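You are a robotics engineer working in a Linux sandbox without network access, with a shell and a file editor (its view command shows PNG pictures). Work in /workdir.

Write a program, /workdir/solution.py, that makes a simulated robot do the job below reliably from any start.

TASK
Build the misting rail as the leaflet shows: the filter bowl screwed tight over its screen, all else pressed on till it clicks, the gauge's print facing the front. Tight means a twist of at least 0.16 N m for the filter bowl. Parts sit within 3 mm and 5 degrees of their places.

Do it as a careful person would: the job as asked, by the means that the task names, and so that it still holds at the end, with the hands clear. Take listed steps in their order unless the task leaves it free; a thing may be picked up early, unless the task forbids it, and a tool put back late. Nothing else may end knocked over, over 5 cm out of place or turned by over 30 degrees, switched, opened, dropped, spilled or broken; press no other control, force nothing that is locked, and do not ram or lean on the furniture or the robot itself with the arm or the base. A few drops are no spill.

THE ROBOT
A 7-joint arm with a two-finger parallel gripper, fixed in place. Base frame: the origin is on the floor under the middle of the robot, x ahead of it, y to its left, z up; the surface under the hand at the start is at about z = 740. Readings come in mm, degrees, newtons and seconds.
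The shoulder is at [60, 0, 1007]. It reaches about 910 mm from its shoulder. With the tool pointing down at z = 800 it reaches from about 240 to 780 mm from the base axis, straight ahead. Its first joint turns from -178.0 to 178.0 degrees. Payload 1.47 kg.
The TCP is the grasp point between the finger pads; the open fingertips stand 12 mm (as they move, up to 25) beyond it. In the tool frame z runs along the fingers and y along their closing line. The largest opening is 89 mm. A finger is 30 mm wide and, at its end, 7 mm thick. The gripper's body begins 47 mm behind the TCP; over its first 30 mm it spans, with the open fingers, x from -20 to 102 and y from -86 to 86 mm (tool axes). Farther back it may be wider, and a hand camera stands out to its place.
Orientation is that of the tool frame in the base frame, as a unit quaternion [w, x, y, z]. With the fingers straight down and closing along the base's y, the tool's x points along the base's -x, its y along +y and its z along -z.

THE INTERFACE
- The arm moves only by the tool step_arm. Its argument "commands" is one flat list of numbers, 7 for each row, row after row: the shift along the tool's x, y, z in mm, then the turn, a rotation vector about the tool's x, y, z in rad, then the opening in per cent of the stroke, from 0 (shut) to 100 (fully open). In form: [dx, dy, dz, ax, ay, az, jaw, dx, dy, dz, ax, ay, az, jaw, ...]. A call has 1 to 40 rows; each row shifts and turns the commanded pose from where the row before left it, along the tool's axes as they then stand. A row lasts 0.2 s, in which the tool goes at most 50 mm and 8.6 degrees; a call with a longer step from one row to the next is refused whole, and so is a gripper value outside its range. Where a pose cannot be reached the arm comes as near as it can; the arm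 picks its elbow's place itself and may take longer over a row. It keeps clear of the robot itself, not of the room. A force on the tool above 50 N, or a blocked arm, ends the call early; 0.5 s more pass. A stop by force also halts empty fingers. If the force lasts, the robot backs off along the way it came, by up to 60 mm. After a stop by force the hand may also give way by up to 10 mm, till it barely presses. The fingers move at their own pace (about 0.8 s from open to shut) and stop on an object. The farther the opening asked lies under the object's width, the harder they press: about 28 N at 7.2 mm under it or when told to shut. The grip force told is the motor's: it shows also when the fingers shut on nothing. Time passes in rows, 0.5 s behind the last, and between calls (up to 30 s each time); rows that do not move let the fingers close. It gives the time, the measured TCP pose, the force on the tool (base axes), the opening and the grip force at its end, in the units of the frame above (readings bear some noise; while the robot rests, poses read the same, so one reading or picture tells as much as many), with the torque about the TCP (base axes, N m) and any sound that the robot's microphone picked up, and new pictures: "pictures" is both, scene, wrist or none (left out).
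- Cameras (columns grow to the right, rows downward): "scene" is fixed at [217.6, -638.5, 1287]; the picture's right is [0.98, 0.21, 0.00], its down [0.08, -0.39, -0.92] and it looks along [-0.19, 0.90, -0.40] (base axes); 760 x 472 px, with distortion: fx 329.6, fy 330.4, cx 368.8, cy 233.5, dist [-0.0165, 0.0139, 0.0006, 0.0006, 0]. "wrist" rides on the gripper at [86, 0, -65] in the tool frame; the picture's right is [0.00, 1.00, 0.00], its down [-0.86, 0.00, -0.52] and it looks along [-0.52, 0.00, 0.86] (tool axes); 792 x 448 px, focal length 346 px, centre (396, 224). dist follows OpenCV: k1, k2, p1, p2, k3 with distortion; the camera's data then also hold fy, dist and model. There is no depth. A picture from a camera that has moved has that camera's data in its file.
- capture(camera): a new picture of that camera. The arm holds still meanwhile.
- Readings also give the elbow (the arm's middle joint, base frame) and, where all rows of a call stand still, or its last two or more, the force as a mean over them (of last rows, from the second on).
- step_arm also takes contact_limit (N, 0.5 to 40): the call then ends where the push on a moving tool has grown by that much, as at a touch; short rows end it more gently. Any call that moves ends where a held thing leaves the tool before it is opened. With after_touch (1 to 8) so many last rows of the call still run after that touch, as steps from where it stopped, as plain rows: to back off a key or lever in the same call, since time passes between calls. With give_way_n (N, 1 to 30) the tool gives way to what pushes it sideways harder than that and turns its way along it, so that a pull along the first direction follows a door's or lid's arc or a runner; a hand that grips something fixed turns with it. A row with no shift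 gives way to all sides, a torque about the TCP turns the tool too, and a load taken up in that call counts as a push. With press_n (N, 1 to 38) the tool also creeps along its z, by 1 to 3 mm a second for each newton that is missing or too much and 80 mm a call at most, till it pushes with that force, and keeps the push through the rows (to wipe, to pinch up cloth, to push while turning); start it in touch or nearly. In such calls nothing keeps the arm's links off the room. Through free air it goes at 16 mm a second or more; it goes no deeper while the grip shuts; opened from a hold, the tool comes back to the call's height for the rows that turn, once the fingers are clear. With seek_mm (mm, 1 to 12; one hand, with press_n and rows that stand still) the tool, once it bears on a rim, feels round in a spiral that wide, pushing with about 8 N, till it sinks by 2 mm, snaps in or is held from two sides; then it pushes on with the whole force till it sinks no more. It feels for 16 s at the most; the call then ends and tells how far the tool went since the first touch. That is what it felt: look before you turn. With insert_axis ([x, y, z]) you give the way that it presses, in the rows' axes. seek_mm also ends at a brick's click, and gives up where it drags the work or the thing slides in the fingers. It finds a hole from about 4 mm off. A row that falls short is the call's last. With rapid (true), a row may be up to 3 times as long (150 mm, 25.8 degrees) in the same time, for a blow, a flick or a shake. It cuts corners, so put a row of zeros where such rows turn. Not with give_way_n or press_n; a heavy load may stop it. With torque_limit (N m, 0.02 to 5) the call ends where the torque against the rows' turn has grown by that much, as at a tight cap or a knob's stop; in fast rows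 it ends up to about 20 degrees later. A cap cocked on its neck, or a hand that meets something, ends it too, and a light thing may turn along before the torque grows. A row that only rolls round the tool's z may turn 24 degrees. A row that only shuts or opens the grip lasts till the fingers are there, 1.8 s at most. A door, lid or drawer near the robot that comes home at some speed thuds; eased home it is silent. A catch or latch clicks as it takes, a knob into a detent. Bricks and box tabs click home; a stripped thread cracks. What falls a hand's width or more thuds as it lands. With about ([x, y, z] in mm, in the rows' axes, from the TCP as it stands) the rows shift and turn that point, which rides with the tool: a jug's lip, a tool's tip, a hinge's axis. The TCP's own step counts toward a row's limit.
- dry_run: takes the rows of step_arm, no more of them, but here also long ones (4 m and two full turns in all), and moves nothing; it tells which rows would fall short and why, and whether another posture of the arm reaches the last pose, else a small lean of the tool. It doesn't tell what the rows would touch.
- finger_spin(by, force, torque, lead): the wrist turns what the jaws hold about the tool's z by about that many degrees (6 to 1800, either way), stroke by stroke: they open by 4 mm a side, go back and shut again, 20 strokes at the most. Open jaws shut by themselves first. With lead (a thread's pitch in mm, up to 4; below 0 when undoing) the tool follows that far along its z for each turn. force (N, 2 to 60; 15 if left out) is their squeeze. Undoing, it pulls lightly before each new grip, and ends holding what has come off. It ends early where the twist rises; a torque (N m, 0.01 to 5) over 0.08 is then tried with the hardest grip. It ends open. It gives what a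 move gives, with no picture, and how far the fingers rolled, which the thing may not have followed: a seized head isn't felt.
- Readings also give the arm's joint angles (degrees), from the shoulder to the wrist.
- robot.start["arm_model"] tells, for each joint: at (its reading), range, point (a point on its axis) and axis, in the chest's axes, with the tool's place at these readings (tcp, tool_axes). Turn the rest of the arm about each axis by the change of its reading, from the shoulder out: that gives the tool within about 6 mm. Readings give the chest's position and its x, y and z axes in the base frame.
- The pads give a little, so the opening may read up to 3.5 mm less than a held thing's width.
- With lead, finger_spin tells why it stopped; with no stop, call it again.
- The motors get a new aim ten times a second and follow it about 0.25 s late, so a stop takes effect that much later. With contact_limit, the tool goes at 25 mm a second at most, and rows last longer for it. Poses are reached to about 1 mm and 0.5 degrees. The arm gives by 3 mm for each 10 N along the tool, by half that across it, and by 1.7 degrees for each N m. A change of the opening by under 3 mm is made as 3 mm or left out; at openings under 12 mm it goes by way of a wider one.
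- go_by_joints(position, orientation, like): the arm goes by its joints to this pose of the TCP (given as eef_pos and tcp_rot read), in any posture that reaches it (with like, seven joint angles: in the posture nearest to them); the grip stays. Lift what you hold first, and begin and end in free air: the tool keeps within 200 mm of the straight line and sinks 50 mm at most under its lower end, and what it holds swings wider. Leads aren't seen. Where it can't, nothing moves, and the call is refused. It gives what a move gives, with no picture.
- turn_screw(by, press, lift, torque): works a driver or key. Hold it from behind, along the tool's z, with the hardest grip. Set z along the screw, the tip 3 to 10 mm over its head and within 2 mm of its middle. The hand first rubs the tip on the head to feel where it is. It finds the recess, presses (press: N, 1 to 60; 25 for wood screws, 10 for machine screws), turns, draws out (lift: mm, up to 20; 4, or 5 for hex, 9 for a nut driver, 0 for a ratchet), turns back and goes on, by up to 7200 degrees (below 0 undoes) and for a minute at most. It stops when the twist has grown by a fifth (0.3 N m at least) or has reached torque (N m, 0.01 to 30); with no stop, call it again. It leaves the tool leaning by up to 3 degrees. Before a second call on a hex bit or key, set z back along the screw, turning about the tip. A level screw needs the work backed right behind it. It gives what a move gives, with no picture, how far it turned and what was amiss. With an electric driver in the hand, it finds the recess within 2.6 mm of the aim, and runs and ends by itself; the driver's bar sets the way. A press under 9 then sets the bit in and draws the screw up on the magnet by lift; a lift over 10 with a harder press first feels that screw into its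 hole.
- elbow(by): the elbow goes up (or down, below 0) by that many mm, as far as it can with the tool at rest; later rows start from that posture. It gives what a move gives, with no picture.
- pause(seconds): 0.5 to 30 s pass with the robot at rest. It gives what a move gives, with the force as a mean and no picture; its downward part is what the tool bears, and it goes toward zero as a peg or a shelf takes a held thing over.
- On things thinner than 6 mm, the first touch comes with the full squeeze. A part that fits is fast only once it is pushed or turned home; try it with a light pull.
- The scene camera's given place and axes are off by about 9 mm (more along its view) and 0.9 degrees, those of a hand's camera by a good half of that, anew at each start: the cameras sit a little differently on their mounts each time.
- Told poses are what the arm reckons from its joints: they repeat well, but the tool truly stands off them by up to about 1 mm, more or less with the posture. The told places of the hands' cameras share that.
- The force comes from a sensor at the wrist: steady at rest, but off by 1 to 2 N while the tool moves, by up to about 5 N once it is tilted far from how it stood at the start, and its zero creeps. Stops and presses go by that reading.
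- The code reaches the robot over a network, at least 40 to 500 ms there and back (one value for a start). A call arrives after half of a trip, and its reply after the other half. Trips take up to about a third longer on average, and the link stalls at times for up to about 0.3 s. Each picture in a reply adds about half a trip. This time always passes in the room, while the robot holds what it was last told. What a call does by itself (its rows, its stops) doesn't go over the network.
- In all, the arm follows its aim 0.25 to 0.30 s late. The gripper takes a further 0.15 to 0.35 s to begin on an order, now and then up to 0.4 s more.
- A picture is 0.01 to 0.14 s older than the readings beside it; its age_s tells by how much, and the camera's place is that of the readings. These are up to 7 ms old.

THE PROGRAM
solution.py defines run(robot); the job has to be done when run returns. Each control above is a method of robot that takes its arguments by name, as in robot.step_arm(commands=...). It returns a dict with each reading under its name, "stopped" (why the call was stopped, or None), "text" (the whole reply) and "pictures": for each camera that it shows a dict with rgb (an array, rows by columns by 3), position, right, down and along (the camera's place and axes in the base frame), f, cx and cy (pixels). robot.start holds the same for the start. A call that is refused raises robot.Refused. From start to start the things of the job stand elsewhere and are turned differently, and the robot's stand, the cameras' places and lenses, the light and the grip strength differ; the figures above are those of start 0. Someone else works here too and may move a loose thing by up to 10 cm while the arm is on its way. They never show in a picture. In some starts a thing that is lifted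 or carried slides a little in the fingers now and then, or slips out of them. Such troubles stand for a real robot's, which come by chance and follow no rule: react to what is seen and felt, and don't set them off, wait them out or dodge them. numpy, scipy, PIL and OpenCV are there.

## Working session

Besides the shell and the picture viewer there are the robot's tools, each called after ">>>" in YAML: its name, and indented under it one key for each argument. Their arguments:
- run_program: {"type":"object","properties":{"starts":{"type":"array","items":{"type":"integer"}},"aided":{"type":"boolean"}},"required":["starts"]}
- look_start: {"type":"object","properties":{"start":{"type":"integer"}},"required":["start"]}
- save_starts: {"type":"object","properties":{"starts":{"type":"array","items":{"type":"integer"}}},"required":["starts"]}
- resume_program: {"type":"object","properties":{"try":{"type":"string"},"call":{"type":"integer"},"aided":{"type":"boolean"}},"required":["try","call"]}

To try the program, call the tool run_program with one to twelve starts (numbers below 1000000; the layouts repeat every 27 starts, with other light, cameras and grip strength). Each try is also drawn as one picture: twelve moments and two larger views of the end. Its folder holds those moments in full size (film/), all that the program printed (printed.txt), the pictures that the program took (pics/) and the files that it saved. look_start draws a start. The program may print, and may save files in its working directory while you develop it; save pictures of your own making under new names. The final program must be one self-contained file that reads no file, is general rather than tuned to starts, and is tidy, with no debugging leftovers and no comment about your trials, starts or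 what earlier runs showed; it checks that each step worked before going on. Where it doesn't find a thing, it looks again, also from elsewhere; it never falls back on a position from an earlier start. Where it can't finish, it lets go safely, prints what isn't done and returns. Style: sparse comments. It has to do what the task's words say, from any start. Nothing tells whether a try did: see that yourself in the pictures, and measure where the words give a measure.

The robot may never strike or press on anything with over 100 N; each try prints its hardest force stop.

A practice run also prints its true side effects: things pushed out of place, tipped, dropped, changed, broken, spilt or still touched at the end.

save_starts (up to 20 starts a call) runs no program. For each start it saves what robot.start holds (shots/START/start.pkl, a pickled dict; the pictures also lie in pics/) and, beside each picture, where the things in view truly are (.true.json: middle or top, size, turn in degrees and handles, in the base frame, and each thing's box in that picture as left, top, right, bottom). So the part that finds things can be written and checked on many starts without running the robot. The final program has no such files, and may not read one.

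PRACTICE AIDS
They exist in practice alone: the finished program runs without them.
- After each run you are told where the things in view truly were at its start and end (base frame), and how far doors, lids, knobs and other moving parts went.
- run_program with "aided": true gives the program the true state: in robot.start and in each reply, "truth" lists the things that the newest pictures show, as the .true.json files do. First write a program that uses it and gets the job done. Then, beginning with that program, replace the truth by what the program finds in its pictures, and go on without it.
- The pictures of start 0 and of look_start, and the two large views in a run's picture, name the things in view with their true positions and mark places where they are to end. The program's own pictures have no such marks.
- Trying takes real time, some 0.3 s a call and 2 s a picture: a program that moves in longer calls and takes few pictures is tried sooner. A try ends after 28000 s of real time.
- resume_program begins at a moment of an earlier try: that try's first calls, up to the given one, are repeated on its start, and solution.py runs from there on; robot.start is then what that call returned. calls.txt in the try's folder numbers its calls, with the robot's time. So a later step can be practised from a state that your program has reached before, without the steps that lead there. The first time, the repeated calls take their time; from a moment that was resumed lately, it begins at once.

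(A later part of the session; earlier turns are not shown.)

```bash
cd /workdir && cat src/7_job.py
```

```text
TIGHT, PITCH = 0.22, 2.0
SECTORS = ((-10, 110), (-25, 112))
# Where to feel for a pin: across the fingers' closing line, and along it.
PROBES = np.array([(0, 0), (2.5, 0), (-2.5, 0), (0, 2.2), (0, -2.2), (5, 0), (-5, 0),
                   (2.5, 2.2), (-2.5, -2.2), (2.5, -2.2), (-2.5, 2.2), (7.5, 0), (-7.5, 0)])


class Job:
    def __init__(self, robot):
        self.arm = Arm(robot)
        self.kin = self.arm.kin
        self.bench = Bench(self.kin)
        self.last_seen, self.setbacks = None, 0
        self.rail_in_doubt = self.dial_square = False

    # Looking

    def sweep(self, first, last):
        """Pictures of a sector of the bench, from above and then looking outwards."""
        stops = [(yaw, 490, 1190, 31) for yaw in np.arange(first, last + 1, 30.0)]
        stops += [(yaw, 560, 1250, 56) for yaw in np.arange(last - 8, first - 1, -16.0)]
        views = []
        for yaw, radius, height, lean in stops:
            rot = tool_frame(yaw, lean)
            pos = [*self.kin.shoulder[:2], height] + radius * heading(yaw) - rot @ CAMERA_AT
            with contextlib.suppress(Trouble):
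                self.arm.travel(self.kin.solve(pos[None], rot[None])[0][0], self.bench.solids())
                views.append(self.arm.look())
        return views

    def look_at(self, targets, distance, solids):
        """A picture of each target, steeply from above and each from another side."""
        views = []
        for target in targets:
            joints, cost, rots, sights = self.arm.viewpoints(target, distance, solids)
            cost = cost + 20 * np.maximum(sights[:, 2] + 0.85, 0) + norm(joints - self.arm.joints) / 300
            cost += sum(2 * np.maximum(rots[:, :, 1] @ view.tool_rot[:, 1] + 0.3, 0) for view in views)
            for goal in joints[cost.argsort()[:4]]:
                with contextlib.suppress(Trouble):
                    self.arm.travel(goal, solids)
                    views.append(self.arm.look())
                    break
        return views

    def survey(self):
        arm, bench, views, close = self.arm, self.bench, [], []
        low_things = column(BENCH * UP, 2000, 125)
        arm.open_to(STROKE)
        for sector, stations in zip(SECTORS, ((1, 4, 2), (3, 0, 5))):
            views += self.sweep(*sector)
            arm.camera.balance(views)
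            bench.leaflets = find_leaflets(views)
            if rough := find_rail(views, bench.leaflets):
                close += self.look_at([rough.stations[i].foot for i in stations], 260, bench.leaflets + [low_things])
                bench.rail = align_rail(close, rough, rough.stations, 28, calibrate=True) if close else None
            if bench.rail:
                break
        else:
            raise Trouble('the manifold was not found')
        bench.leaflets = find_leaflets(views) or bench.leaflets
        if strip := find_strip(views, bench.blocks()):
            close += self.look_at(np.array(strip.pegs[::3]) + 50 * UP, 290, bench.leaflets + [low_things])
        bench.adopt(bench.candidates(views + close, bench.rail.origin, 750))
        bench.chart(views + close)
        close += self.look_at([bench.rail.stations[i].foot for i in (5, 0, 3)], 165, bench.solids())
        bench.rail = align_rail(close, bench.rail, bench.rail.stations, 5, calibrate=True) or bench.rail
        if bench.missing():
            views += close + self.sweep(*SECTORS[1])
            bench.adopt(bench.candidates(views, bench.rail.origin, 750))
            bench.chart(views)

    def locate_rail(self):
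        """Finds the manifold near where it was; while it is bare, it may have been moved farther."""
        bench = self.bench
        for distance, reach, anew in ((200, 10, False), (300, 20, False), (260, 20, True)):
            if anew and not bench.done:
                bench.rail = find_rail(self.sweep(*SECTORS[1]), bench.leaflets) or bench.rail
            marks = [bench.mark(station) for station in range(len(STATIONS))]
            views = self.look_at([marks[1].middle, marks[4].middle], distance, bench.solids())
            rail = align_rail(views, bench.rail, marks, reach) if views else None
            # Bare spigots look alike, so the head has to fit too.
            if rail and (bench.done or rate(views, rail.stations[0]) > 0.25):
                bench.rail, self.rail_in_doubt = rail, False
                return
        raise Trouble('the manifold is not where it was')

    def examine(self, part, merit):
        """A closer look at what may be a lost part; gives its merit and its pose."""
        bench, height = self.bench, max(SHAPES[kind].length for kind in self.bench.missing()) + PEG_FOOT - BENCH
        spot = np.array([*part.middle[:2], RAIL_TOP if part.lowest > RAIL_TOP - 1 else BENCH])
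        views = self.look_at([part.middle] * 3, 140 + height, bench.solids() + [column(spot, 100, height)])
        if len(views) < 2:
            return merit, part
        poses = [part, *rests(part.kind, spot, unusual=True)]
        merit, seen = best_rest(views, poses, 20, bench.fixed() + bench.loose, anyhow=True)
        return merit - bench.doubt(part) / 2, seen

    def follow_up(self, views, centre, radius, spots=None):
        """Examines the likeliest places where the views may show a lost part."""
        bench = self.bench
        for merit, part in bench.candidates(views, centre, radius, unusual=True, spots=spots)[:4]:
            if merit > 0.24 and bench.wants(merit, part):
                bench.adopt([self.examine(part, merit)], least=max(0.42 - 0.02 * self.setbacks, 0.34))
                if bench.wants(0.0, part):
                    bench.doubted.append(part)

    def search(self, kind):
        """Looks for a part that is lost, first near where it was last and then everywhere."""
        bench = self.bench
        if kind in bench.missing() and self.last_seen is not None:
            self.make_room(STROKE)
            centre = np.array([*self.last_seen[:2], BENCH])
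            views = self.look_at([centre] * 3, 330, bench.solids() + [column(centre, 160, 125)])
            self.follow_up(views, centre, 260)
            if kind in bench.missing():
                self.follow_up(views, centre, 140, bench.all_spots(centre))
        for sector in SECTORS:
            if kind in bench.missing():
                self.make_room(STROKE)
                self.follow_up(self.sweep(*sector), bench.rail.origin, 900)

    def find(self, kind):
        """The loose part of this kind that is easiest to take."""
        bench = self.bench
        self.search(kind)
        parts = [part for part in bench.loose if part.kind == kind]
        if not parts:
            raise Trouble(f'the {kind} was not found')
        ways = holds(kind)
        return min(parts, key=lambda part: grasp_costs(self.kin, part, ways, bench.obstacles(part))[0].min())

    def replace(self, part, seen):
        self.bench.loose[self.bench.loose.index(part)] = seen
        return seen

    def lose(self, part, why):
        self.bench.forget([part])
        raise Trouble(f'the {part.kind} {why}', part.middle)

    def miss(self, part, why='is not where it was seen'):
        self.bench.doubted.append(part)
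        self.lose(part, why)

    def confirm(self, part, slack):
        """The part as seen from just above it, and whether that is much as expected."""
        merit, seen = sight(self.arm.look(), part, 14, self.bench.fixed())
        if merit < 0.28:
            self.miss(part)
        if part.kind == 'filter screen' and seen.axis @ part.axis < 0:
            seen = seen.nudged(0.0, 180 * UP)  # Its two ends are alike.
        near = norm(seen.middle - part.middle) < slack and norm(turn_between(seen.rot, part.rot)) < 2 * slack
        return self.replace(part, seen), near

    def inspect_gauge(self, gauge):
        views = self.look_at([gauge.middle] * 2, 170, self.bench.solids())
        merit, seen = best_rest(views, [gauge], 12, self.bench.fixed())
        if merit < 0.28:
            self.miss(gauge)
        return self.replace(gauge, read_dial(views, seen))

    # Handling

    def make_room(self, opening):
        """Sets the fingers' opening where they touch nothing in doing so."""
        arm = self.arm
        swept = np.vstack([hand_spheres(width) for width in np.linspace(arm.opening, opening, 4)])
        if abs(opening - arm.opening) > 1.5 and self.kin.gaps(arm.joints[None], swept, self.bench.solids())[0] < 4:
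            self.rise()
        arm.open_to(opening)

    def approach(self, above, opening):
        self.make_room(opening)
        self.arm.travel(above, self.bench.solids())

    def lower(self, pos, rot, slack):
        """Goes down onto a grasp; tells whether it got there."""
        arm = self.arm
        arm.home_in(pos + 0.7 * LIFT * way_out(rot), rot)
        if arm.feel(pos):
            arm.glide(arm.pos + way_out(rot))
        return norm(arm.pos - pos) < slack

    def rise(self):
        self.arm.glide(self.arm.pos + LIFT * (UP if self.arm.held else way_out(self.arm.rot)), stride=8)

    def take(self, part, seat, keep_off=()):
        """Picks a part up; gives its hold, and where to set it down if it cannot go to its seat yet."""
        arm, bench = self.arm, self.bench
        if seat and part.kind == 'pressure gauge' and part.axis[2] > 0.9:
            part = self.inspect_gauge(part)
        for slack in (5, 5, 7, 9, 12):
            if part not in bench.loose:
                raise Trouble(f'the {part.kind} was moved aside itself')
            plan = bench.plan(part, seat, keep_off)
            if not plan or len(keep_off) > 3:
                self.dislodge(part, keep_off)
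                continue
            hold, roll, above, stop = plan
            blockers = [other for other in bench.loose if other is not part
                        and np.isinf(grasp_costs(self.kin, part, [hold], [(other, np.inf)], roll[None])[0].min())]
            if blockers:
                self.move_aside(blockers[0], [self.corridor(part, above), *keep_off])
                continue
            self.approach(above, hold.width + SPARE)
            part, as_planned = self.confirm(part, slack)
            if as_planned:
                break
        else:
            self.miss(part, 'offers no sure grasp')
        if not self.lower(*hold.tool_pose(part, roll), slack=3.5):
            bench.balked.append((part, arm.rot))
            self.lose(part, 'does not let the fingers round it')
        arm.shut()
        narrowest = min(hold.width, part.shape.grip[0], part.shape.length) if hold.skew else hold.width
        if not narrowest - 4 < arm.opening < hold.width + 3:
            arm.open_to(hold.width + SPARE)
            self.miss(part)
        bench.loose.remove(part)
        held = part.within(arm.pos, arm.rot)
        if not hold.skew:
            held = held.nudged([0, -held.middle[1], 0], np.degrees(np.cross(held.axis, held.axis * [1, 0, 1])))
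        arm.held, arm.held_width = held, narrowest
        self.rise()
        return Hold(Part(part.kind, hold.part.foot, hold.part.rot @ roll.T), hold.width), stop

    def touch(self, pos, rot):
        """Sets the fingertips on something that is expected at this pose; gives the force at rest, or None."""
        self.arm.home_in(pos + 12 * UP, rot)
        zero = self.arm.force
        return zero if self.arm.feel(pos - 7 * UP, limit=3) else None

    def clear_around(self, part, keep_off):
        """Moves aside the neighbour that most crowds the hand over a part."""
        gaps = {other: other.distance(part.middle + 80 * UP) for other in self.bench.loose if other is not part}
        if len(keep_off) > 2 or min(gaps.values(), default=np.inf) > 130:
            self.miss(part, 'cannot be taken where it was seen')
        self.move_aside(min(gaps, key=gaps.get), [column(part.middle - 30 * UP, 90, 120), *keep_off])

    def dislodge(self, part, keep_off):
        """Drags a part that the fingers cannot get round, which then has to be found anew."""
        arm, plan = self.arm, self.bench.plan_drag(part)
        if not plan:
            return self.clear_around(part, keep_off)
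        above, pose, shift = plan
        self.bench.dragged.append((part, shift))
        self.approach(above, 0.0)
        zero = self.touch(*pose)
        if zero is not None:
            arm.bear(4, zero)
            arm.send(arm.rows_to(arm.pos + shift, arm.rot, 1.3), press_n=5, give_way_n=10,
                     insert_axis=(-UP @ arm.rot).tolist())
            arm.rest()
        self.rise()
        self.lose(part, 'had to be dragged clear')

    def corridor(self, part, joints):
        """The space between a part and the wrist that reaches for it."""
        wrist = self.kin.forward(joints[None])[2][0, 5] - part.middle
        return Block(part.middle, turn(bearing(wrist) * UP), (-50, -90, -100), (norm(wrist[:2]) + 80, 90, 200))

    def move_aside(self, part, keep_off):
        self.set_down(*self.take(part, None, keep_off))

    def carry(self, hold, goal, rolls=ROLLS):
        """Brings the held part above a goal; gives the goal as rolled to suit the hand."""
        cost, above = grasp_costs(self.kin, goal, [hold], self.bench.obstacles(), rolls)
        cost = cost[0] + norm(above[0] - self.arm.joints) / 300
        if not np.isfinite(cost.min()):
            raise Trouble(f'the {goal.kind} cannot be brought to its place')
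        self.arm.travel(above[0, cost.argmin()], self.bench.solids())
        return Part(goal.kind, goal.foot, goal.rot @ rolls[cost.argmin()])

    def free_shifts(self, shifts):
        """Those of the shifts that the tool can make without coming near anything."""
        arm = self.arm
        places = arm.pos + np.vstack([share * shifts for share in (0.35, 0.7, 1)])
        joints, cost = self.kin.solve(places, np.tile(arm.rot, (len(places), 1, 1)), arm.joints)
        free = np.isfinite(cost) & (self.kin.gaps(joints, arm.spheres(), self.bench.solids()) > 4)
        return shifts[free.reshape(3, -1).all(0) | (norm(shifts) == 0)]

    def check_held(self):
        """Notes how the part sits in the fingers; where it seems to have slid, against two backgrounds."""
        arm, view = self.arm, self.arm.look()
        seen = sight_held([view], arm.held)
        if norm(seen.foot - arm.held.foot) > 2.5 or norm(seen.axis - arm.held.axis) > 0.08:
            shifts = [side * arm.rot[:, 1] + up * UP for up in (10, 40) for side in (30, -30, 18, -18)] + [40 * UP]
            for shift in self.free_shifts(np.array(shifts))[:1]:
                arm.glide(view.tool_pos + shift)
                seen = sight_held([view, arm.look()], arm.held)
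                arm.glide(view.tool_pos)
        arm.held = seen
        return view

    def aim(self, goal, height):
        """Puts the held part right over the goal."""
        rot = goal.rot @ self.arm.held.rot.T
        self.arm.home_in(goal.foot + height * UP - rot @ self.arm.held.foot, rot)

    def let_go(self, zero):
        self.arm.bear(0.5, zero)
        self.arm.open_to(self.arm.opening + SPARE)
        self.rise()

    def set_down(self, hold, stop):
        arm = self.arm
        stop = self.carry(hold, stop)
        if not hold.skew:
            self.check_held()
        self.aim(stop, 15)
        zero = arm.force
        arm.feel(arm.pos - 24 * UP, limit=3)
        self.bench.loose.append(resting(stop.kind, arm.held.carried(arm.pos, arm.rot).middle, stop.axis))
        self.let_go(zero)

    def put_back(self):
        """Sets down a part that is still held after a setback, from a little above if the fingers are in the way."""
        arm, bench = self.arm, self.bench
        hold, part = Hold(arm.held, arm.held_width), arm.held.carried(arm.pos, arm.rot)
        axes = (UP, *heading(np.arange(0.0, 360.0, 45.0)))
        for drop in (0, 4, 10, 20):
            stops = [resting(part.kind, spot, axis, BENCH + drop) for spot in bench.free_spots(part) for axis in axes]
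            costs = [grasp_costs(self.kin, stop, [hold], bench.obstacles())[0].min() + 4 * (stop.axis[2] < 0.5)
                     for stop in stops]
            if np.isfinite(min(costs, default=np.inf)):
                return self.set_down(hold, stops[np.argmin(costs)])
        raise Trouble(f'there is nowhere to set the {part.kind} down')

    # Fitting

    def side_views(self, view, thing, neighbours):
        """Places near the tool's own from which the held part and the neighbours hide least of a thing."""
        arm, closing = self.arm, self.arm.rot[:, 1]
        steps = np.array(list(itertools.product(range(-40, 41, 10), (-25, 0, 25))))
        held = arm.held.carried(arm.pos, arm.rot)

        def cost(shift):
            screens = [held] + [part.nudged(-shift) for part in neighbours]
            return norm(shift) / 200 + abs(shift @ closing) / 200 - outline(view, thing.nudged(-shift), screens)[2]
        shifts = self.free_shifts(steps @ np.array([np.cross(closing, UP), closing]))
        return [arm.pos + shift for shift in sorted(shifts, key=cost)]

    def sight_support(self, station):
        """Where the thing that takes the held part stands, against where it was expected."""
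        arm, support, offsets = self.arm, self.bench.mark(station), []
        neighbours = [part for part in self.bench.fitted() if 10 < norm((part.foot - support.foot)[:2]) < 110]
        view = self.check_held()
        if rate([view], arm.held.carried(view.tool_pos, view.tool_rot)) < 0.1:
            raise Trouble(f'the {arm.held.kind} is not where it was gripped')
        for pos in self.side_views(view, support, neighbours)[:3]:
            if norm(pos - arm.pos) > 3:
                arm.glide(pos)
                view = self.check_held()
            screens = [arm.held.carried(view.tool_pos, view.tool_rot)] + neighbours
            merit, shift = match(view, support, 6, screens)
            if merit and merit > 0.3:
                offset = settle([view], slid(view, support, shift), (3, 2, 1.5), screens).foot - support.foot
                # A large offset counts only once a second view bears it out.
                if any(norm(offset - other) < 1.5 for other in [0.0, *offsets]):
                    return offset
                offsets.append(offset)
        if not offsets and self.setbacks < 2:
            raise Trouble('the place on the manifold cannot be seen')
        return np.zeros(3)

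    def height_over(self, seat):
        return self.arm.held.carried(self.arm.pos, self.arm.rot).foot[2] - seat.foot[2]

    def caught(self, zero):
        """Whether the held part is on a pin, which keeps it from going to either side."""
        self.arm.bear(0, zero)
        return all(self.arm.hemmed_in(side * self.arm.rot[:, 1], zero) for side in (1, -1))

    def probe(self, seat, clear, place):
        """Lowers the held part a little beside its seat; gives the force at rest and the height where it stops."""
        arm, closing = self.arm, self.arm.rot[:, 1]
        self.aim(seat.nudged(place @ np.array([np.cross(closing, UP), closing])), clear)
        zero = arm.force
        arm.feel(arm.pos - (clear + 6) * UP, limit=3)
        arm.bear(5, zero, lambda: self.height_over(seat) < -7)
        return zero, self.height_over(seat)

    def seat_held(self, seat, clear):
        """Lowers the held part onto its pin, feeling round for it if need be; gives the force at rest."""
        arm, heights = self.arm, []
        sitting, plainly = (7.3, 1.5) if 'bowl' in seat.kind else (4.5, 2.5)
        for place in PROBES:
            zero, height = self.probe(seat, clear, place)
            if height < -7:
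                break
            heights.append(height)
            if -3 < height < max(sitting, max(heights) - plainly) or (height < clear - 2.5 and self.caught(zero)):
                return zero
            clear = max(clear, height + 4)
            if arm.feel(arm.pos + (clear - height) * UP, limit=6):
                # It does not lift off, so it has taken hold.
                arm.bear(5, zero)
                return zero
            # Where the part went plainly deeper than here, it was on the pin.
            if min(heights) < height - plainly:
                return self.probe(seat, clear, PROBES[np.argmin(heights)])[0]
        raise Trouble(f'the {seat.kind} does not go onto its place')

    def square_dial(self, seat, zero):
        """Turns the held gauge on its pin till its print is seen to face the front."""
        arm = self.arm
        for _ in range(6):
            views = [arm.look()]
            merit, gauge = best_rest(views, [seat.nudged(height * UP) for height in range(-1, 5)], 5, [])
            if merit < 0.33:
                break
            off = turn_between(read_dial(views, gauge, roughly_known=True).rot, seat.rot)[2]
            self.dial_square = abs(off) < 4
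            if abs(off) < 1.8:
                break
            arm.bear(4, zero)
            back = turn(np.clip(off, -8, 8) * UP)
            arm.glide(gauge.foot + back @ (arm.pos - gauge.foot), back @ arm.rot)

    def press_home(self, zero, force, depth):
        """Presses till a click, by that depth at most, and then a little on; tells whether there was one."""
        arm = self.arm
        clicks, lowest = arm.clicks, arm.pos[2] - depth
        arm.bear(force, zero, lambda: arm.clicks > clicks or arm.pos[2] < lowest)
        if arm.clicks > clicks:
            lowest = arm.pos[2] - 3
            arm.bear(16, zero, lambda: (arm.force - zero)[2] > 15 or arm.pos[2] < lowest)
        return arm.clicks > clicks

    def press_on_top(self, part):
        """Presses a part home with the shut fingers."""
        arm, clicks = self.arm, self.arm.clicks
        ways = [touch_hold(part.kind, lean, -7.5 * np.sign(lean), abs(lean) / 5) for lean in (0, 15, -15, 30, -30)]
        cost, above, pose = self.bench.plan_touch(part, ways, [part.foot + part.shape.length * UP])
        if np.isinf(cost):
            return False
        self.approach(above, 0.0)
        zero = self.touch(*pose)
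        if zero is not None:
            self.press_home(zero, 36, 10)
            arm.nudge(15 * UP)
        self.rise()
        return arm.clicks > clicks

    def spin(self, **how):
        """Turns what the fingers hold; tells whether that ended at the torque asked for."""
        reply = self.arm.call('finger_spin', force=15, **how)
        self.arm.jaw = 100 * self.arm.opening / STROKE
        return 'torque asked' in str(reply['stopped'])

    def screw_tight(self, seat, zero):
        """Screws the bowl down from where it rests on its thread; tells whether it is tight and home."""
        arm = self.arm
        off_centre, arm.held = norm((arm.pos - seat.foot)[:2]), None
        if off_centre > 2.5 or norm(arm.rot[:2, 2]) > 0.04:
            arm.bear(0.5, zero)
            arm.open_to(arm.opening + 2 * SPARE)
            arm.home_in(seat.foot + 46 * UP, tool_frame(bearing(arm.rot[:, 0])))
        # A thread that binds at once is crossed.
        crossed = self.spin(by=400, torque=TIGHT, lead=PITCH)
        if crossed:
            self.spin(by=-580, lead=-PITCH)
        tight = not crossed and any(self.spin(by=700, torque=TIGHT, lead=PITCH) for _ in range(4))
        arm.open_to(seat.shape.grip[0] + SPARE)
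        self.rise()
        return tight

    def fit(self, hold):
        arm, bench = self.arm, self.bench
        kind, station, _ = STEPS[bench.done]
        seat, support = bench.seat(bench.done), bench.top(station)
        clear = support.foot[2] + support.shape.length - seat.foot[2] + 5
        raised = max(clear + 12 - LIFT, 0) * UP
        keyed = kind == 'pressure gauge'
        seat = self.carry(hold, seat.nudged(raised), ROLLS[:1] if keyed else ROLLS).nudged(-raised)
        self.rail_in_doubt = True
        seat, clicks = seat.nudged(self.sight_support(station)), arm.clicks
        zero = self.seat_held(seat, clear)
        if keyed:
            self.square_dial(seat, zero)
        if kind == 'filter bowl':
            home = self.screw_tight(seat, zero)
        elif kind == 'filter screen':
            self.press_home(zero, 9, self.height_over(seat) + 4)
            home = self.height_over(seat) < 7
            self.let_go(zero)
        else:
            home = arm.clicks > clicks or self.press_home(zero, 30, max(self.height_over(seat), 2) + 4)
            if not home and (arm.force - zero)[2] < 6:
                raise Trouble(f'the {kind} slid off its place')
            if keyed:
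                self.square_dial(seat, zero)
            self.let_go(zero)
        bench.loose.append(seat)
        if not home and ('filter' in kind or not self.press_on_top(seat)):
            raise Trouble(f'the {kind} did not go home')
        bench.loose.remove(seat)
        self.rail_in_doubt = False
        bench.done += 1

    def draw_rail_nearer(self):
        """Slides the manifold till the hand can stand straight over the filter head."""
        arm, bench = self.arm, self.bench
        reach = self.kin.reach_down(RAIL_TOP + 110)
        if self.kin.radius(bench.rail.stations[0].foot) < reach - 3:
            return
        self.rail_in_doubt = True
        shift, blockers, area = bench.plan_slide(reach - 12)
        for part in blockers:
            self.move_aside(part, [area])
        rail, width = bench.rail, 42.0
        hand, options = hand_spheres(width + 2 * SPARE, width), []
        others = [solid for solid in bench.solids() if solid not in rail.solids]
        for along, way, lean in itertools.product(range(-100, 121, 20), (0, 180), (0, -15, 15, -30, 30)):
            rot = tool_frame(rail.pose[2] + way, lean)
            pos = rail.origin + along * rail.rot[:, 0] - (23 - 0.25 * abs(lean)) * UP - fingertip(width) * rot[:, 2]
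            poses = np.array([pos + LIFT * UP, pos, pos + shift / 2, pos + shift, pos + shift + LIFT * UP])
            joints, cost = self.kin.solve(poses, np.tile(rot, (len(poses), 1, 1)))
            gap = clearance(*self.kin.spheres(joints, hand), others).min()
            cost = cost.max() + abs(along) / 10 + abs(lean) / 15 + crowding(gap - 4, np.inf)
            options.append((cost, joints[0], pos, rot))
        cost, above, pos, rot = min(options, key=lambda option: option[0])
        if np.isinf(cost):
            raise Trouble('the manifold cannot be gripped')
        self.approach(above, width + 2 * SPARE)
        zero = arm.force
        if not self.lower(pos, rot, slack=4):
            raise Trouble('the fingers did not get round the manifold')
        arm.shut()
        start = arm.pos
        if abs(arm.opening - width) < 6:
            for _ in range(3):
                if norm((start + shift - arm.pos)[:2]) > 3:
                    arm.glide(arm.pos + (start + shift - arm.pos) * [1, 1, 0], stride=4)
                    arm.bear(0, zero)
            bench.rail = Rail(*(rail.pose + (arm.pos - start) * [1, 1, 0]))
        arm.open_to(width + 2 * SPARE)
        self.rise()
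        self.locate_rail()
        if self.kin.radius(bench.rail.stations[0].foot) > reach - 3:
            raise Trouble('the filter head is still too far')

    def next_step(self):
        bench, kind = self.bench, STEPS[self.bench.done][0]
        if self.setbacks in (4, 7) and kind not in bench.missing():
            # Where a step keeps failing, the part may not lie as it was seen.
            bench.forget([part for part in bench.loose if part.kind == kind and part.lowest < RAIL_TOP - 1])
        if self.arm.held:
            self.put_back()
        if self.rail_in_doubt:
            self.locate_rail()
        if bench.done == 0:
            self.draw_rail_nearer()
        for _ in range(6):
            hold, stop = self.take(self.find(kind), bench.seat(bench.done))
            if stop is None:
                return self.fit(hold)
            self.set_down(hold, stop)
        raise Trouble('no grip was found in which to fit the part')

    @contextlib.contextmanager
    def attempt(self):
        """Lets a step fail, noting why, and where a part went missing."""
        try:
            yield
        except Trouble as trouble:
            print(f'Setback: {trouble}.')
            self.last_seen = self.last_seen if trouble.place is None else trouble.place

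    def back_off(self):
        arm = self.arm
        arm.rest()
        if arm.pos[2] < RAIL_TOP + 180:
            arm.feel(arm.pos + LIFT * (UP if arm.held else way_out(arm.rot)), limit=12)

    def withdraw(self):
        """Lets go of what may still be held, and takes the hand clear."""
        arm = self.arm
        with self.attempt():
            if arm.held:
                self.put_back()
        with self.attempt():
            if arm.held:
                zero = arm.force
                arm.feel(np.array([*arm.pos[:2], BENCH]), limit=3, stride=12)
                self.let_go(zero)
        for goal in arm.raised(arm.joints)[::-1]:
            with contextlib.suppress(Trouble):
                return arm.travel(goal, self.bench.solids())

    def build(self):
        bench = self.bench
        with self.attempt():
            self.survey()
        while bench.clutter and bench.done < len(STEPS) and self.setbacks < 10:
            done = bench.done
            with self.attempt():
                self.next_step()
            self.setbacks = 0 if bench.done > done else self.setbacks + 1
            if self.setbacks:
                with self.attempt():
                    self.back_off()


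def run(robot):
    job = Job(robot)
    job.build()
    job.withdraw()
    left = [f'fitting the {kind}' for kind, _, _ in STEPS[job.bench.done:]]
    if not job.dial_square:
        left.append("seeing that the gauge's print faces the front")
    print('Not done: ' + ', '.join(left) if left else 'The misting rail is built.')
```

```bash
cd /workdir && cat src/4_arm.py src/5_grasps.py
```

```text
CAMERA_AT = np.array([86.0, 0.0, -65.0])
STROKE = 88.8
# How far the first joint may turn towards the mast behind the arm.
MAST = 104.0


def tool_frame(yaw, lean=0.0):
    """Fingers down with the camera on the side of yaw; lean swings the fingers to that side."""
    return np.column_stack([heading(yaw), heading(yaw - 90), -UP]) @ turn([0.0, lean, 0.0])


def hand_spheres(opening, width=None):
    """Spheres (x, y, z, radius) around the hand, while it goes from an opening to a width."""
    tip, half = fingertip(opening if width is None else width), opening / 2
    spheres = [(-44, 0, -108, 29), (92, 0, -81, 31), (55, 0, -110, 20), (0, 0, -72, 31), (0, 0, -195, 54)]
    for side in (-1, 1):
        spheres += [(x, side * (half + y), tip, 0) for x in (-15, 15) for y in (0, 7)]
        spheres += [(x, side * (half + 3.5), tip - 3.5, 3.5) for x in (-11.5, -4, 4, 11.5)]
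        spheres += [(x * (15.5 - r), side * (half + r), tip - back, r)
                    for back, r in ((11, 4.5), (21, 6), (33, 7.5)) for x in (-1, 0, 1)]
        spheres += [(x, side * (half + 13), tip - 49, 13) for x in (-5, 5)]
        spheres += [(0, side * (44 + 0.27 * opening), tip - 70, 22), (0, side * 28, -72, 31),
                    (0, side * 22, -108, 38), (0, side * 12, -150, 47)]
    return np.array(spheres, float)


class Kinematics:
    """The arm's model, for many postures at once."""

    def __init__(self, start):
        model, chest = start['arm_model'], np.array(start['chest position'])
        self.zero, self.limits = np.array(model['at']), np.array(model['range'])
        self.points, self.axes = np.array(model['point']) + chest, unit(np.array(model['axis']))
        self.tcp, self.tool = np.array(model['tcp']) + chest, np.array(model['tool_axes']).T
        self.shoulder = self.points[1]

    def forward(self, joints):
        """The tool's place and frame, and each joint's place and axis."""
        rot, shift = np.tile(np.eye(3), (len(joints), 1, 1)), np.zeros((len(joints), 3))
        points, axes = [], []
        for angle, point, axis in zip(np.radians(joints - self.zero).T, self.points, self.axes):
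            points.append(rot @ point + shift)
            axes.append(rot @ axis)
            cross = np.cross(np.eye(3), axis)
            angle = angle[:, None, None]
            rot = rot @ (np.eye(3) + np.sin(angle) * cross + (1 - np.cos(angle)) * (cross @ cross))
            shift = points[-1] - rot @ point
        return rot @ self.tcp + shift, rot @ self.tool, np.stack(points, 1), np.stack(axes, 1)

    def natural(self, pos, rot):
        """Elbow-up postures from which to look for these poses."""
        joints = np.tile([0.0, 15, 0, 95, 0, 70, 0], (len(pos), 1))
        around = bearing(pos - 200 * rot[:, :, 2] - self.shoulder)
        joints[:, 0], joints[:, 2] = np.minimum(around, MAST), np.maximum(around - MAST, 0)
        left = self.forward(joints)[1].transpose(0, 2, 1) @ rot
        joints[:, 6] = np.degrees(np.arctan2(left[:, 1, 0] - left[:, 0, 1], left[:, 0, 0] + left[:, 1, 1]))
        return joints

    def solve(self, pos, rot, near=None):
        """Postures for the poses, and what each costs in comfort (inf if out of reach)."""
        joints = self.natural(pos, rot) if near is None else np.array(np.broadcast_to(near, (len(pos), 7)))
        solved, busy = np.zeros(len(pos), bool), np.arange(len(pos))
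        for _ in range(30):
            if not len(busy):
                break
            at, facing, points, axes = self.forward(joints[busy])
            error = np.hstack([(pos[busy] - at) / 300,
                               Rotation.from_matrix(rot[busy] @ facing.transpose(0, 2, 1)).as_rotvec()])
            slope = np.concatenate([np.cross(axes, at[:, None] - points) / 300, axes], 2)
            slope[joints[busy, 0] >= MAST, 0] = 0
            step = (slope @ np.linalg.solve(slope.transpose(0, 2, 1) @ slope + 5e-4 * np.eye(6),
                                            error[..., None]))[..., 0]
            step *= np.minimum(1, 0.35 / np.maximum(np.abs(step).max(1), 1e-9))[:, None]
            joints[busy] = np.clip(joints[busy] + np.degrees(step), *self.limits.T)
            joints[:, 0] = np.minimum(joints[:, 0], MAST)
            done = norm(error) < 5e-4
            solved[busy[done]] = True
            busy = busy[~done]
        wrist = self.forward(joints)[2][:, 5] - self.shoulder
        room = np.minimum(joints - self.limits[:, 0], self.limits[:, 1] - joints).min(1)
        solved &= (room > 6) & (norm(wrist) < 645) & (norm(wrist[:, :2]) > 140)
        solved &= (norm((pos - self.shoulder)[:, :2]) > 220) & (joints[:, 5] < 117)
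        cost = (np.maximum(30 - room, 0) / 12 + np.maximum(norm(wrist) - 615, 0) / 20
                + (joints[:, 4] / 75) ** 2 + (joints[:, 2] / 60) ** 2 + np.maximum(joints[:, 5] - 100, 0) / 10)
        return joints, np.where(solved, cost, np.inf)

    def spheres(self, joints, hand):
        """Centres and radii of spheres around the forearm, the wrist and the hand."""
        pos, rot, points, axes = self.forward(joints)
        wrist, across = points[:, 5], axes[:, 5]
        back = axes[:, 4] * np.sign(((points[:, 3] - wrist) * axes[:, 4]).sum(1))[:, None]
        links = [(wrist + side * across, 48) for side in (-70, -25, 25, 70)]
        links += [(wrist + up * back + side * across, 52) for up in (70, 140) for side in (-45, 45)]
        links += [(wrist + 230 * back, 65), (points[:, 3], 80), (pos - 247 * rot[:, :, 2], 54)]
        centres = np.concatenate([placed(hand, pos, rot), np.stack([at for at, _ in links], 1)], 1)
        return centres, np.r_[hand[:, 3], [radius for _, radius in links]]

    def gaps(self, joints, hand, solids):
        """The least gap from the arm and the given hand spheres to the solids and the bench."""
        centres, radii = self.spheres(joints, hand)
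        return np.minimum(clearance(centres, radii, solids), (centres[..., 2] - radii).min(1) - BENCH)

    def reach_down(self, height):
        """How far from the shoulder the tool can point straight down at this height."""
        radii = np.arange(500.0, 800.0, 2.0)
        pos = [*self.shoulder[:2], height] + radii[:, None] * heading(0.0)
        return radii[np.isfinite(self.solve(pos, np.tile(tool_frame(0.0), (len(pos), 1, 1)))[1])].max()

    def radius(self, points):
        return norm((points - self.shoulder)[..., :2])


class Arm:
    """Moves the robot and keeps its latest readings; held is the gripped part in the tool frame."""

    def __init__(self, robot):
        self.robot, self.kin, self.camera = robot, Kinematics(robot.start), Camera()
        self.held, self.held_width, self.clicks = None, 0.0, 0
        self.note(robot.start)
        self.jaw = min(100.0, 100 * self.opening / STROKE)

    def note(self, reply):
        self.pos, self.rot = np.array(reply['eef_pos'], float), quaternion_frame(reply['tcp_rot'])
        self.joints, self.opening = np.array(reply['joint angles'], float), reply['gripper_width']
        self.force = np.array(reply.get('mean force', reply['ft_force']), float)
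        self.clicks += any(word in str(reply.get('heard')) for word in ('snap', 'click'))
        if self.held and self.opening < self.held_width - 6:
            kind, self.held = self.held.kind, None
            raise Trouble(f'the {kind} left the fingers', self.pos)
        return reply

    def call(self, control, **arguments):
        try:
            return self.note(getattr(self.robot, control)(**arguments))
        except self.robot.Refused as refusal:
            raise Trouble(f'{control} was refused: {refusal}') from None

    def check(self, reply):
        if reply['stopped']:
            self.rest()
            raise Trouble(reply['stopped'])

    def send(self, rows, **options):
        return self.call('step_arm', commands=[float(value) for row in rows for value in (*row, self.jaw)], **options)

    def rest(self, rows=2, **options):
        return self.send(np.zeros((rows, 6)), **options)

    def look(self):
        return View(self.rest(pictures='wrist'), self.camera)

    def open_to(self, opening):
        self.held, self.jaw = None, float(np.clip(100 * opening / STROKE, 0, 100))
        if abs(opening - self.opening) > 1.5:
            self.rest(1)
            self.rest()

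    def shut(self):
        self.open_to(0.0)

    def rows_to(self, pos, rot, stride):
        shift, spin = pos - self.pos, turn_between(self.rot, rot)
        count = int(min(36, max(norm(shift) / stride, norm(spin) / 6) + 1))
        return [(*(shift @ self.rot @ turn(spin * i / count) / count), *np.radians(spin / count))
                for i in range(count)]

    def glide(self, pos, rot=None, stride=15.0):
        """Goes straight to the pose through free air."""
        rows = self.rows_to(pos, self.rot if rot is None else rot, stride)
        self.check(self.send(rows + [np.zeros(6)] * 3))

    def home_in(self, pos, rot):
        """Glides to the pose and takes out what error is left."""
        for _ in range(3):
            self.glide(pos, rot)
            if norm(pos - self.pos) < 0.3:
                break

    def feel(self, pos, limit=4.0, stride=4.0):
        """Goes towards pos and stops at a touch; tells whether there was one."""
        reply = self.send(self.rows_to(pos, self.rot, stride), contact_limit=limit)
        self.rest()
        return bool(reply['stopped'])

    def nudge(self, shift):
        self.send([(*(shift @ self.rot), 0, 0, 0), np.zeros(6), np.zeros(6)])

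    def hemmed_in(self, way, zero):
        """Whether something stops the tool within a few mm when it goes that way."""
        for steps in range(1, 4):
            self.nudge(1.2 * way)
            stopped = (zero - self.force) @ way > 2
            if stopped:
                break
        self.nudge(-1.2 * steps * way)
        return stopped

    def bear(self, force, zero, until=lambda: False):
        """Goes up or down, giving way sideways, till the tool bears down with that force."""
        for _ in range(25):
            push = self.force - zero
            if until() or (abs(push[2] - force) < 1.2 and norm(push[:2]) < 2.5):
                break
            self.nudge(np.clip([0.35, 0.35, 0.8] * (push - force * UP), (-2.5, -2.5, -3), (2.5, 2.5, 10)))

    def spheres(self):
        hand = hand_spheres(self.opening)
        return np.vstack([hand, part_spheres(self.held)]) if self.held else hand

    def raised(self, joints):
        """Postures above this one, some of them drawn in as well."""
        pos, rot = self.kin.forward(joints[None])[:2]
        inward = -heading(bearing(pos[0] - self.kin.shoulder))
        moves = np.array([up * UP + back * inward for up, back in
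                          ((40, 0), (90, 0), (160, 0), (50, 50), (110, 70), (190, 110), (290, 180), (290, 40))])
        found, cost = self.kin.solve(pos + moves, np.repeat(rot, len(moves), 0), joints)
        return list(found[np.isfinite(cost)])

    def route(self, goal, solids):
        """Postures to pass so that turning the joints evenly keeps clear of everything."""
        spheres, stops = self.spheres(), [self.joints, goal]
        ends = self.kin.forward(np.array(stops))[0]
        end_gaps = self.kin.gaps(np.array(stops), spheres, solids)
        firsts, lasts = self.raised(self.joints), self.raised(goal)
        stops += firsts + lasts

        @functools.cache
        def is_clear(first, last, widening):
            """The gap asked for widens with the distance from the route's ends."""
            a, b = stops[first], stops[last]
            path = np.linspace(a, b, int(np.abs((b - a) * [2, 2, 1, 2, 1, 1, 0.6]).max() / 2) + 3)
            away = norm(self.kin.forward(path)[0][:, None] - ends)
            needed = (np.minimum(0.6 * end_gaps, end_gaps - 1) + widening * away).min(1)
            return (self.kin.gaps(path, spheres, solids) >= np.minimum(needed, 10 + 40 * widening)).all()

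        outs = [()] + [(i,) for i in range(2, 2 + len(firsts))]
        ins = [()] + [(i,) for i in range(2 + len(firsts), len(stops))]
        ways = [(0, *a, *b, 1) for a in outs for b in ins]
        ways.sort(key=lambda way: sum(10 + norm(stops[i] - stops[j]) for i, j in zip(way, way[1:])))
        for widening, way in itertools.product((0.3, 0.1), ways):
            if all(is_clear(*leg, widening) for leg in zip(way, way[1:])):
                return [stops[i] for i in way[1:]]
        raise Trouble('no clear way for the arm')

    def stages(self, start, goal, halvings=3):
        """The postures on the way to the goal, in halves where the tool would stray far from a line."""
        joints = np.linspace(start, goal, 15)
        path = self.kin.forward(joints)[0]
        stray = norm(path - np.linspace(path[0], path[-1], 15)).max()
        if halvings and (stray > 120 or path[:, 2].min() < min(path[0, 2], path[-1, 2]) - 25):
            return self.stages(start, joints[7], halvings - 1) + self.stages(joints[7], goal, halvings - 1)
        return [joints]

    def swing(self, goal):
        for joints in self.stages(self.joints, goal):
            path, rots = self.kin.forward(joints)[:2]
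            orientation = np.roll(Rotation.from_matrix(rots[-1]).as_quat(), 1)
            try:
                self.check(self.note(self.robot.go_by_joints(
                    position=path[-1].tolist(), orientation=orientation.tolist(), like=joints[-1].tolist())))
            except self.robot.Refused:
                for pos, rot in zip(path[2::2], rots[2::2]):
                    self.glide(pos, rot, stride=30)
            if norm(self.pos - path[-1]) > 20:
                raise Trouble('the arm fell short')

    def travel(self, goal, solids):
        for stop in self.route(goal, solids):
            self.swing(stop)

    def viewpoints(self, target, distance, solids):
        """Postures from which the camera sees the target, their comfort costs and their tool frames."""
        rots = np.array([tool_frame(yaw, lean) for yaw in range(0, 360, 15) for lean in (-20, 0, 20, 40, 60)])
        sight = rots @ turn([0.0, -24.0, 0.0])[:, 2]
        pos = target - distance * sight - rots @ CAMERA_AT
        joints, cost = self.kin.solve(pos, rots)
        cost[self.kin.gaps(joints, self.spheres(), solids) < 20] = np.inf
        line = target - sight[:, None] * np.arange(50, distance, 10.0)[:, None]
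        cost += 3 * (clearance(line, np.full(line.shape[1], 14.0), solids) < 0)
        good = np.isfinite(cost)
        return joints[good], cost[good], rots[good], sight[good]


ROLLS = turn(np.arange(0.0, 360.0, 10.0)[:, None] * UP)
SPARE = 12.0
LIFT = 45.0


class Hold:
    """A way to have a part in the fingers; part is given in the tool frame."""

    def __init__(self, part, width, cost=0.0):
        self.part, self.width, self.cost = part, width, cost
        self.skew = abs(part.axis[1]) > 0.3
        self.lean = np.degrees(np.arctan2(part.axis[0], -part.axis[2]))

    def tool_pose(self, part, roll):
        rot = part.rot @ roll @ self.part.rot.T
        return part.foot - rot @ self.part.foot, rot


@functools.cache
def holds(kind, far=False):
    """For each lean the firmest hold, and shallower ones that keep the fingers off the bench.

    far adds holds at the very fingertips, for a part at the edge of the arm's reach.
    """
    shape = SHAPES[kind]
    width, low, high = shape.grip
    tip, found = fingertip(width), []
    corners = np.array([[-15, 0, tip], [15, 0, tip]])
    spots = np.array([(x, 0, tip - depth) for x in range(-14, 15) for depth in range(-20, 28)])
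    for lean in range(-180, 180, 15):
        rot = turn([0.0, 180.0 - lean, 0.0])
        axis, side = rot[:, 2], rot[:, 0] * np.sign(rot[2, 0])
        feet = spots - axis * (low + high) / 2
        line = feet[:, None] + np.linspace(low, high, 21)[:, None] * axis
        inside = np.minimum(15 - np.abs(line[..., 0]), np.minimum(tip - line[..., 2], line[..., 2] - tip + 34))
        contact = np.clip(inside / 4, 0, 1).mean(1) * (high - low)
        cost = 12 / np.maximum(contact, 0.1) + norm(spots - [0, 0, tip - 10]) / 20
        top = feet[:, 2] + min(z * axis[2] - r * abs(axis[0]) for r, z in shape.profile)
        cost[(top < -38) | (contact < 4)] = np.inf
        along, across = ((corners - feet[:, None]) @ direction for direction in (axis, side))
        past_end = -along.min(1) if axis[2] < 0 else along.max(1) - shape.length
        past_side = across.max(1) - shape.radius
        picks = set()
        for end_room, side_room, outward in itertools.product((-99, 2.5), (-99, 2.5, 6), (0, 0.12 * far, 0.25 * far)):
            allowed = np.where((past_end <= -end_room) & (past_side <= -side_room), cost, np.inf)
            if np.isfinite(allowed.min()):
                picks.add(np.argmin(allowed - outward * spots[:, 2]))
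        found += [Hold(Part(kind, feet[i], rot), width, cost[i]) for i in sorted(picks)]
    return found + ([] if 'riser' in kind else skew_holds(kind))


def skew_holds(kind):
    """Holds across the ends or corners of a lying part, good only to fetch it nearer."""
    shape, found = SHAPES[kind], []
    for lean, skew in itertools.product(range(-45, 61, 15), np.arange(22.5, 360, 22.5)):
        level, up = turn([0.0, -lean, 0.0])[:, 0], -turn([0.0, -lean, 0.0])[:, 2]
        along, across, _ = heading(skew)
        axis = along * level + [0, across, 0]
        width = shape.length * abs(across) + 2 * shape.radius * abs(along)
        corner = np.array([-15 * np.sign(lean), 0, fingertip(min(width, 2 * shape.radius))])
        rise = min(shape.radius - 2.5, 12)
        reach = np.clip(rise / np.tan(np.radians(max(abs(lean), 1))), 0, 30) - rise * np.tan(np.radians(abs(lean)))
        middle = corner + rise * up + np.sign(lean) * reach / 2 * level
        if skew != 180:
            part = Part(kind, middle - axis * shape.length / 2, np.column_stack([np.cross(up, axis), up, axis]))
            found.append(Hold(part, width, 5 if abs(along) < 0.1 or abs(across) < 0.5 else 7))
    return found


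def touch_hold(kind, lean, x, cost, spin=0.0):
    """The shut fingers on a point, which meets their end x mm from its middle."""
    return Hold(Part(kind, [x, 0, fingertip(0)], turn([0.0, 180.0 - lean, 0.0]) @ turn(spin * UP)), 0.0, cost)


def way_out(rot):
    """The most upward direction in which open fingers slide off a part."""
    closing = rot[..., 1]
    return unit(UP - closing * closing[..., 2:])


def crowding(gap, blocked):
    return np.where(gap > 1, 4 * (np.maximum(14 - gap, 0) / 12) ** 2, blocked)


def grasp_costs(kin, part, ways, obstacles, rolls=ROLLS):
    """For each hold and roll about the part's axis: a cost, and the posture just above the grasp.

    obstacles are pairs of a solid and the cost of being blocked by it.
    """
    poses = [hold.tool_pose(part, rolls) for hold in ways]
    hands = [hand_spheres(hold.width + SPARE, hold.width) for hold in ways]
    centres, radii = np.concatenate([placed(hand, *pose) for hand, pose in zip(hands, poses)]), hands[0][:, 3]
    pos, rot = (np.concatenate(column) for column in zip(*poses))
    floor = (centres[..., 2] - radii - np.minimum(radii / 4, 8)).min(1) - BENCH
    sideways = np.repeat([0.03 if hold.skew else 0.5 for hold in ways], len(rolls))
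    left = np.flatnonzero((floor > 1.5) & (np.abs(rot[:, 2, 1]) < sideways))
    cost, above = np.full(len(pos), np.inf), np.zeros((len(pos), 7))
    joints, cost[left] = kin.solve(pos[left], rot[left])
    joints, left = joints[np.isfinite(cost[left])], left[np.isfinite(cost[left])]
    if len(left):
        out = way_out(rot[left])
        above[left], strain = kin.solve(pos[left] + LIFT * out, rot[left], joints)
        cost[left] = np.maximum(cost[left], strain)
        links, link_radii = kin.spheres(joints, hands[0][:0])
        cost[left[(links[..., 2] - link_radii).min(1) < BENCH + 10]] = np.inf
        for solid, blocked in obstacles:
            gaps = [clearance(centres[left] + rise * out[:, None], radii, [solid], 14)
                    for rise in np.linspace(0, LIFT, 4)]
            cost[left] += crowding(np.min([*gaps, clearance(links, link_radii + 6, [solid], 14)], 0), blocked)
    return cost.reshape(len(ways), -1), above.reshape(len(ways), -1, 7)


def fitting_cost(hold):
    """What counts against fitting a part in this hold; the bowl is screwed on straight from above."""
    if hold.skew or abs(hold.lean) > (3 if 'bowl' in hold.part.kind else 100):
        return np.inf
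    return abs(hold.lean) / 45 + 3 * (hold.lean < -25) + 6 * (hold.lean < -50)
```

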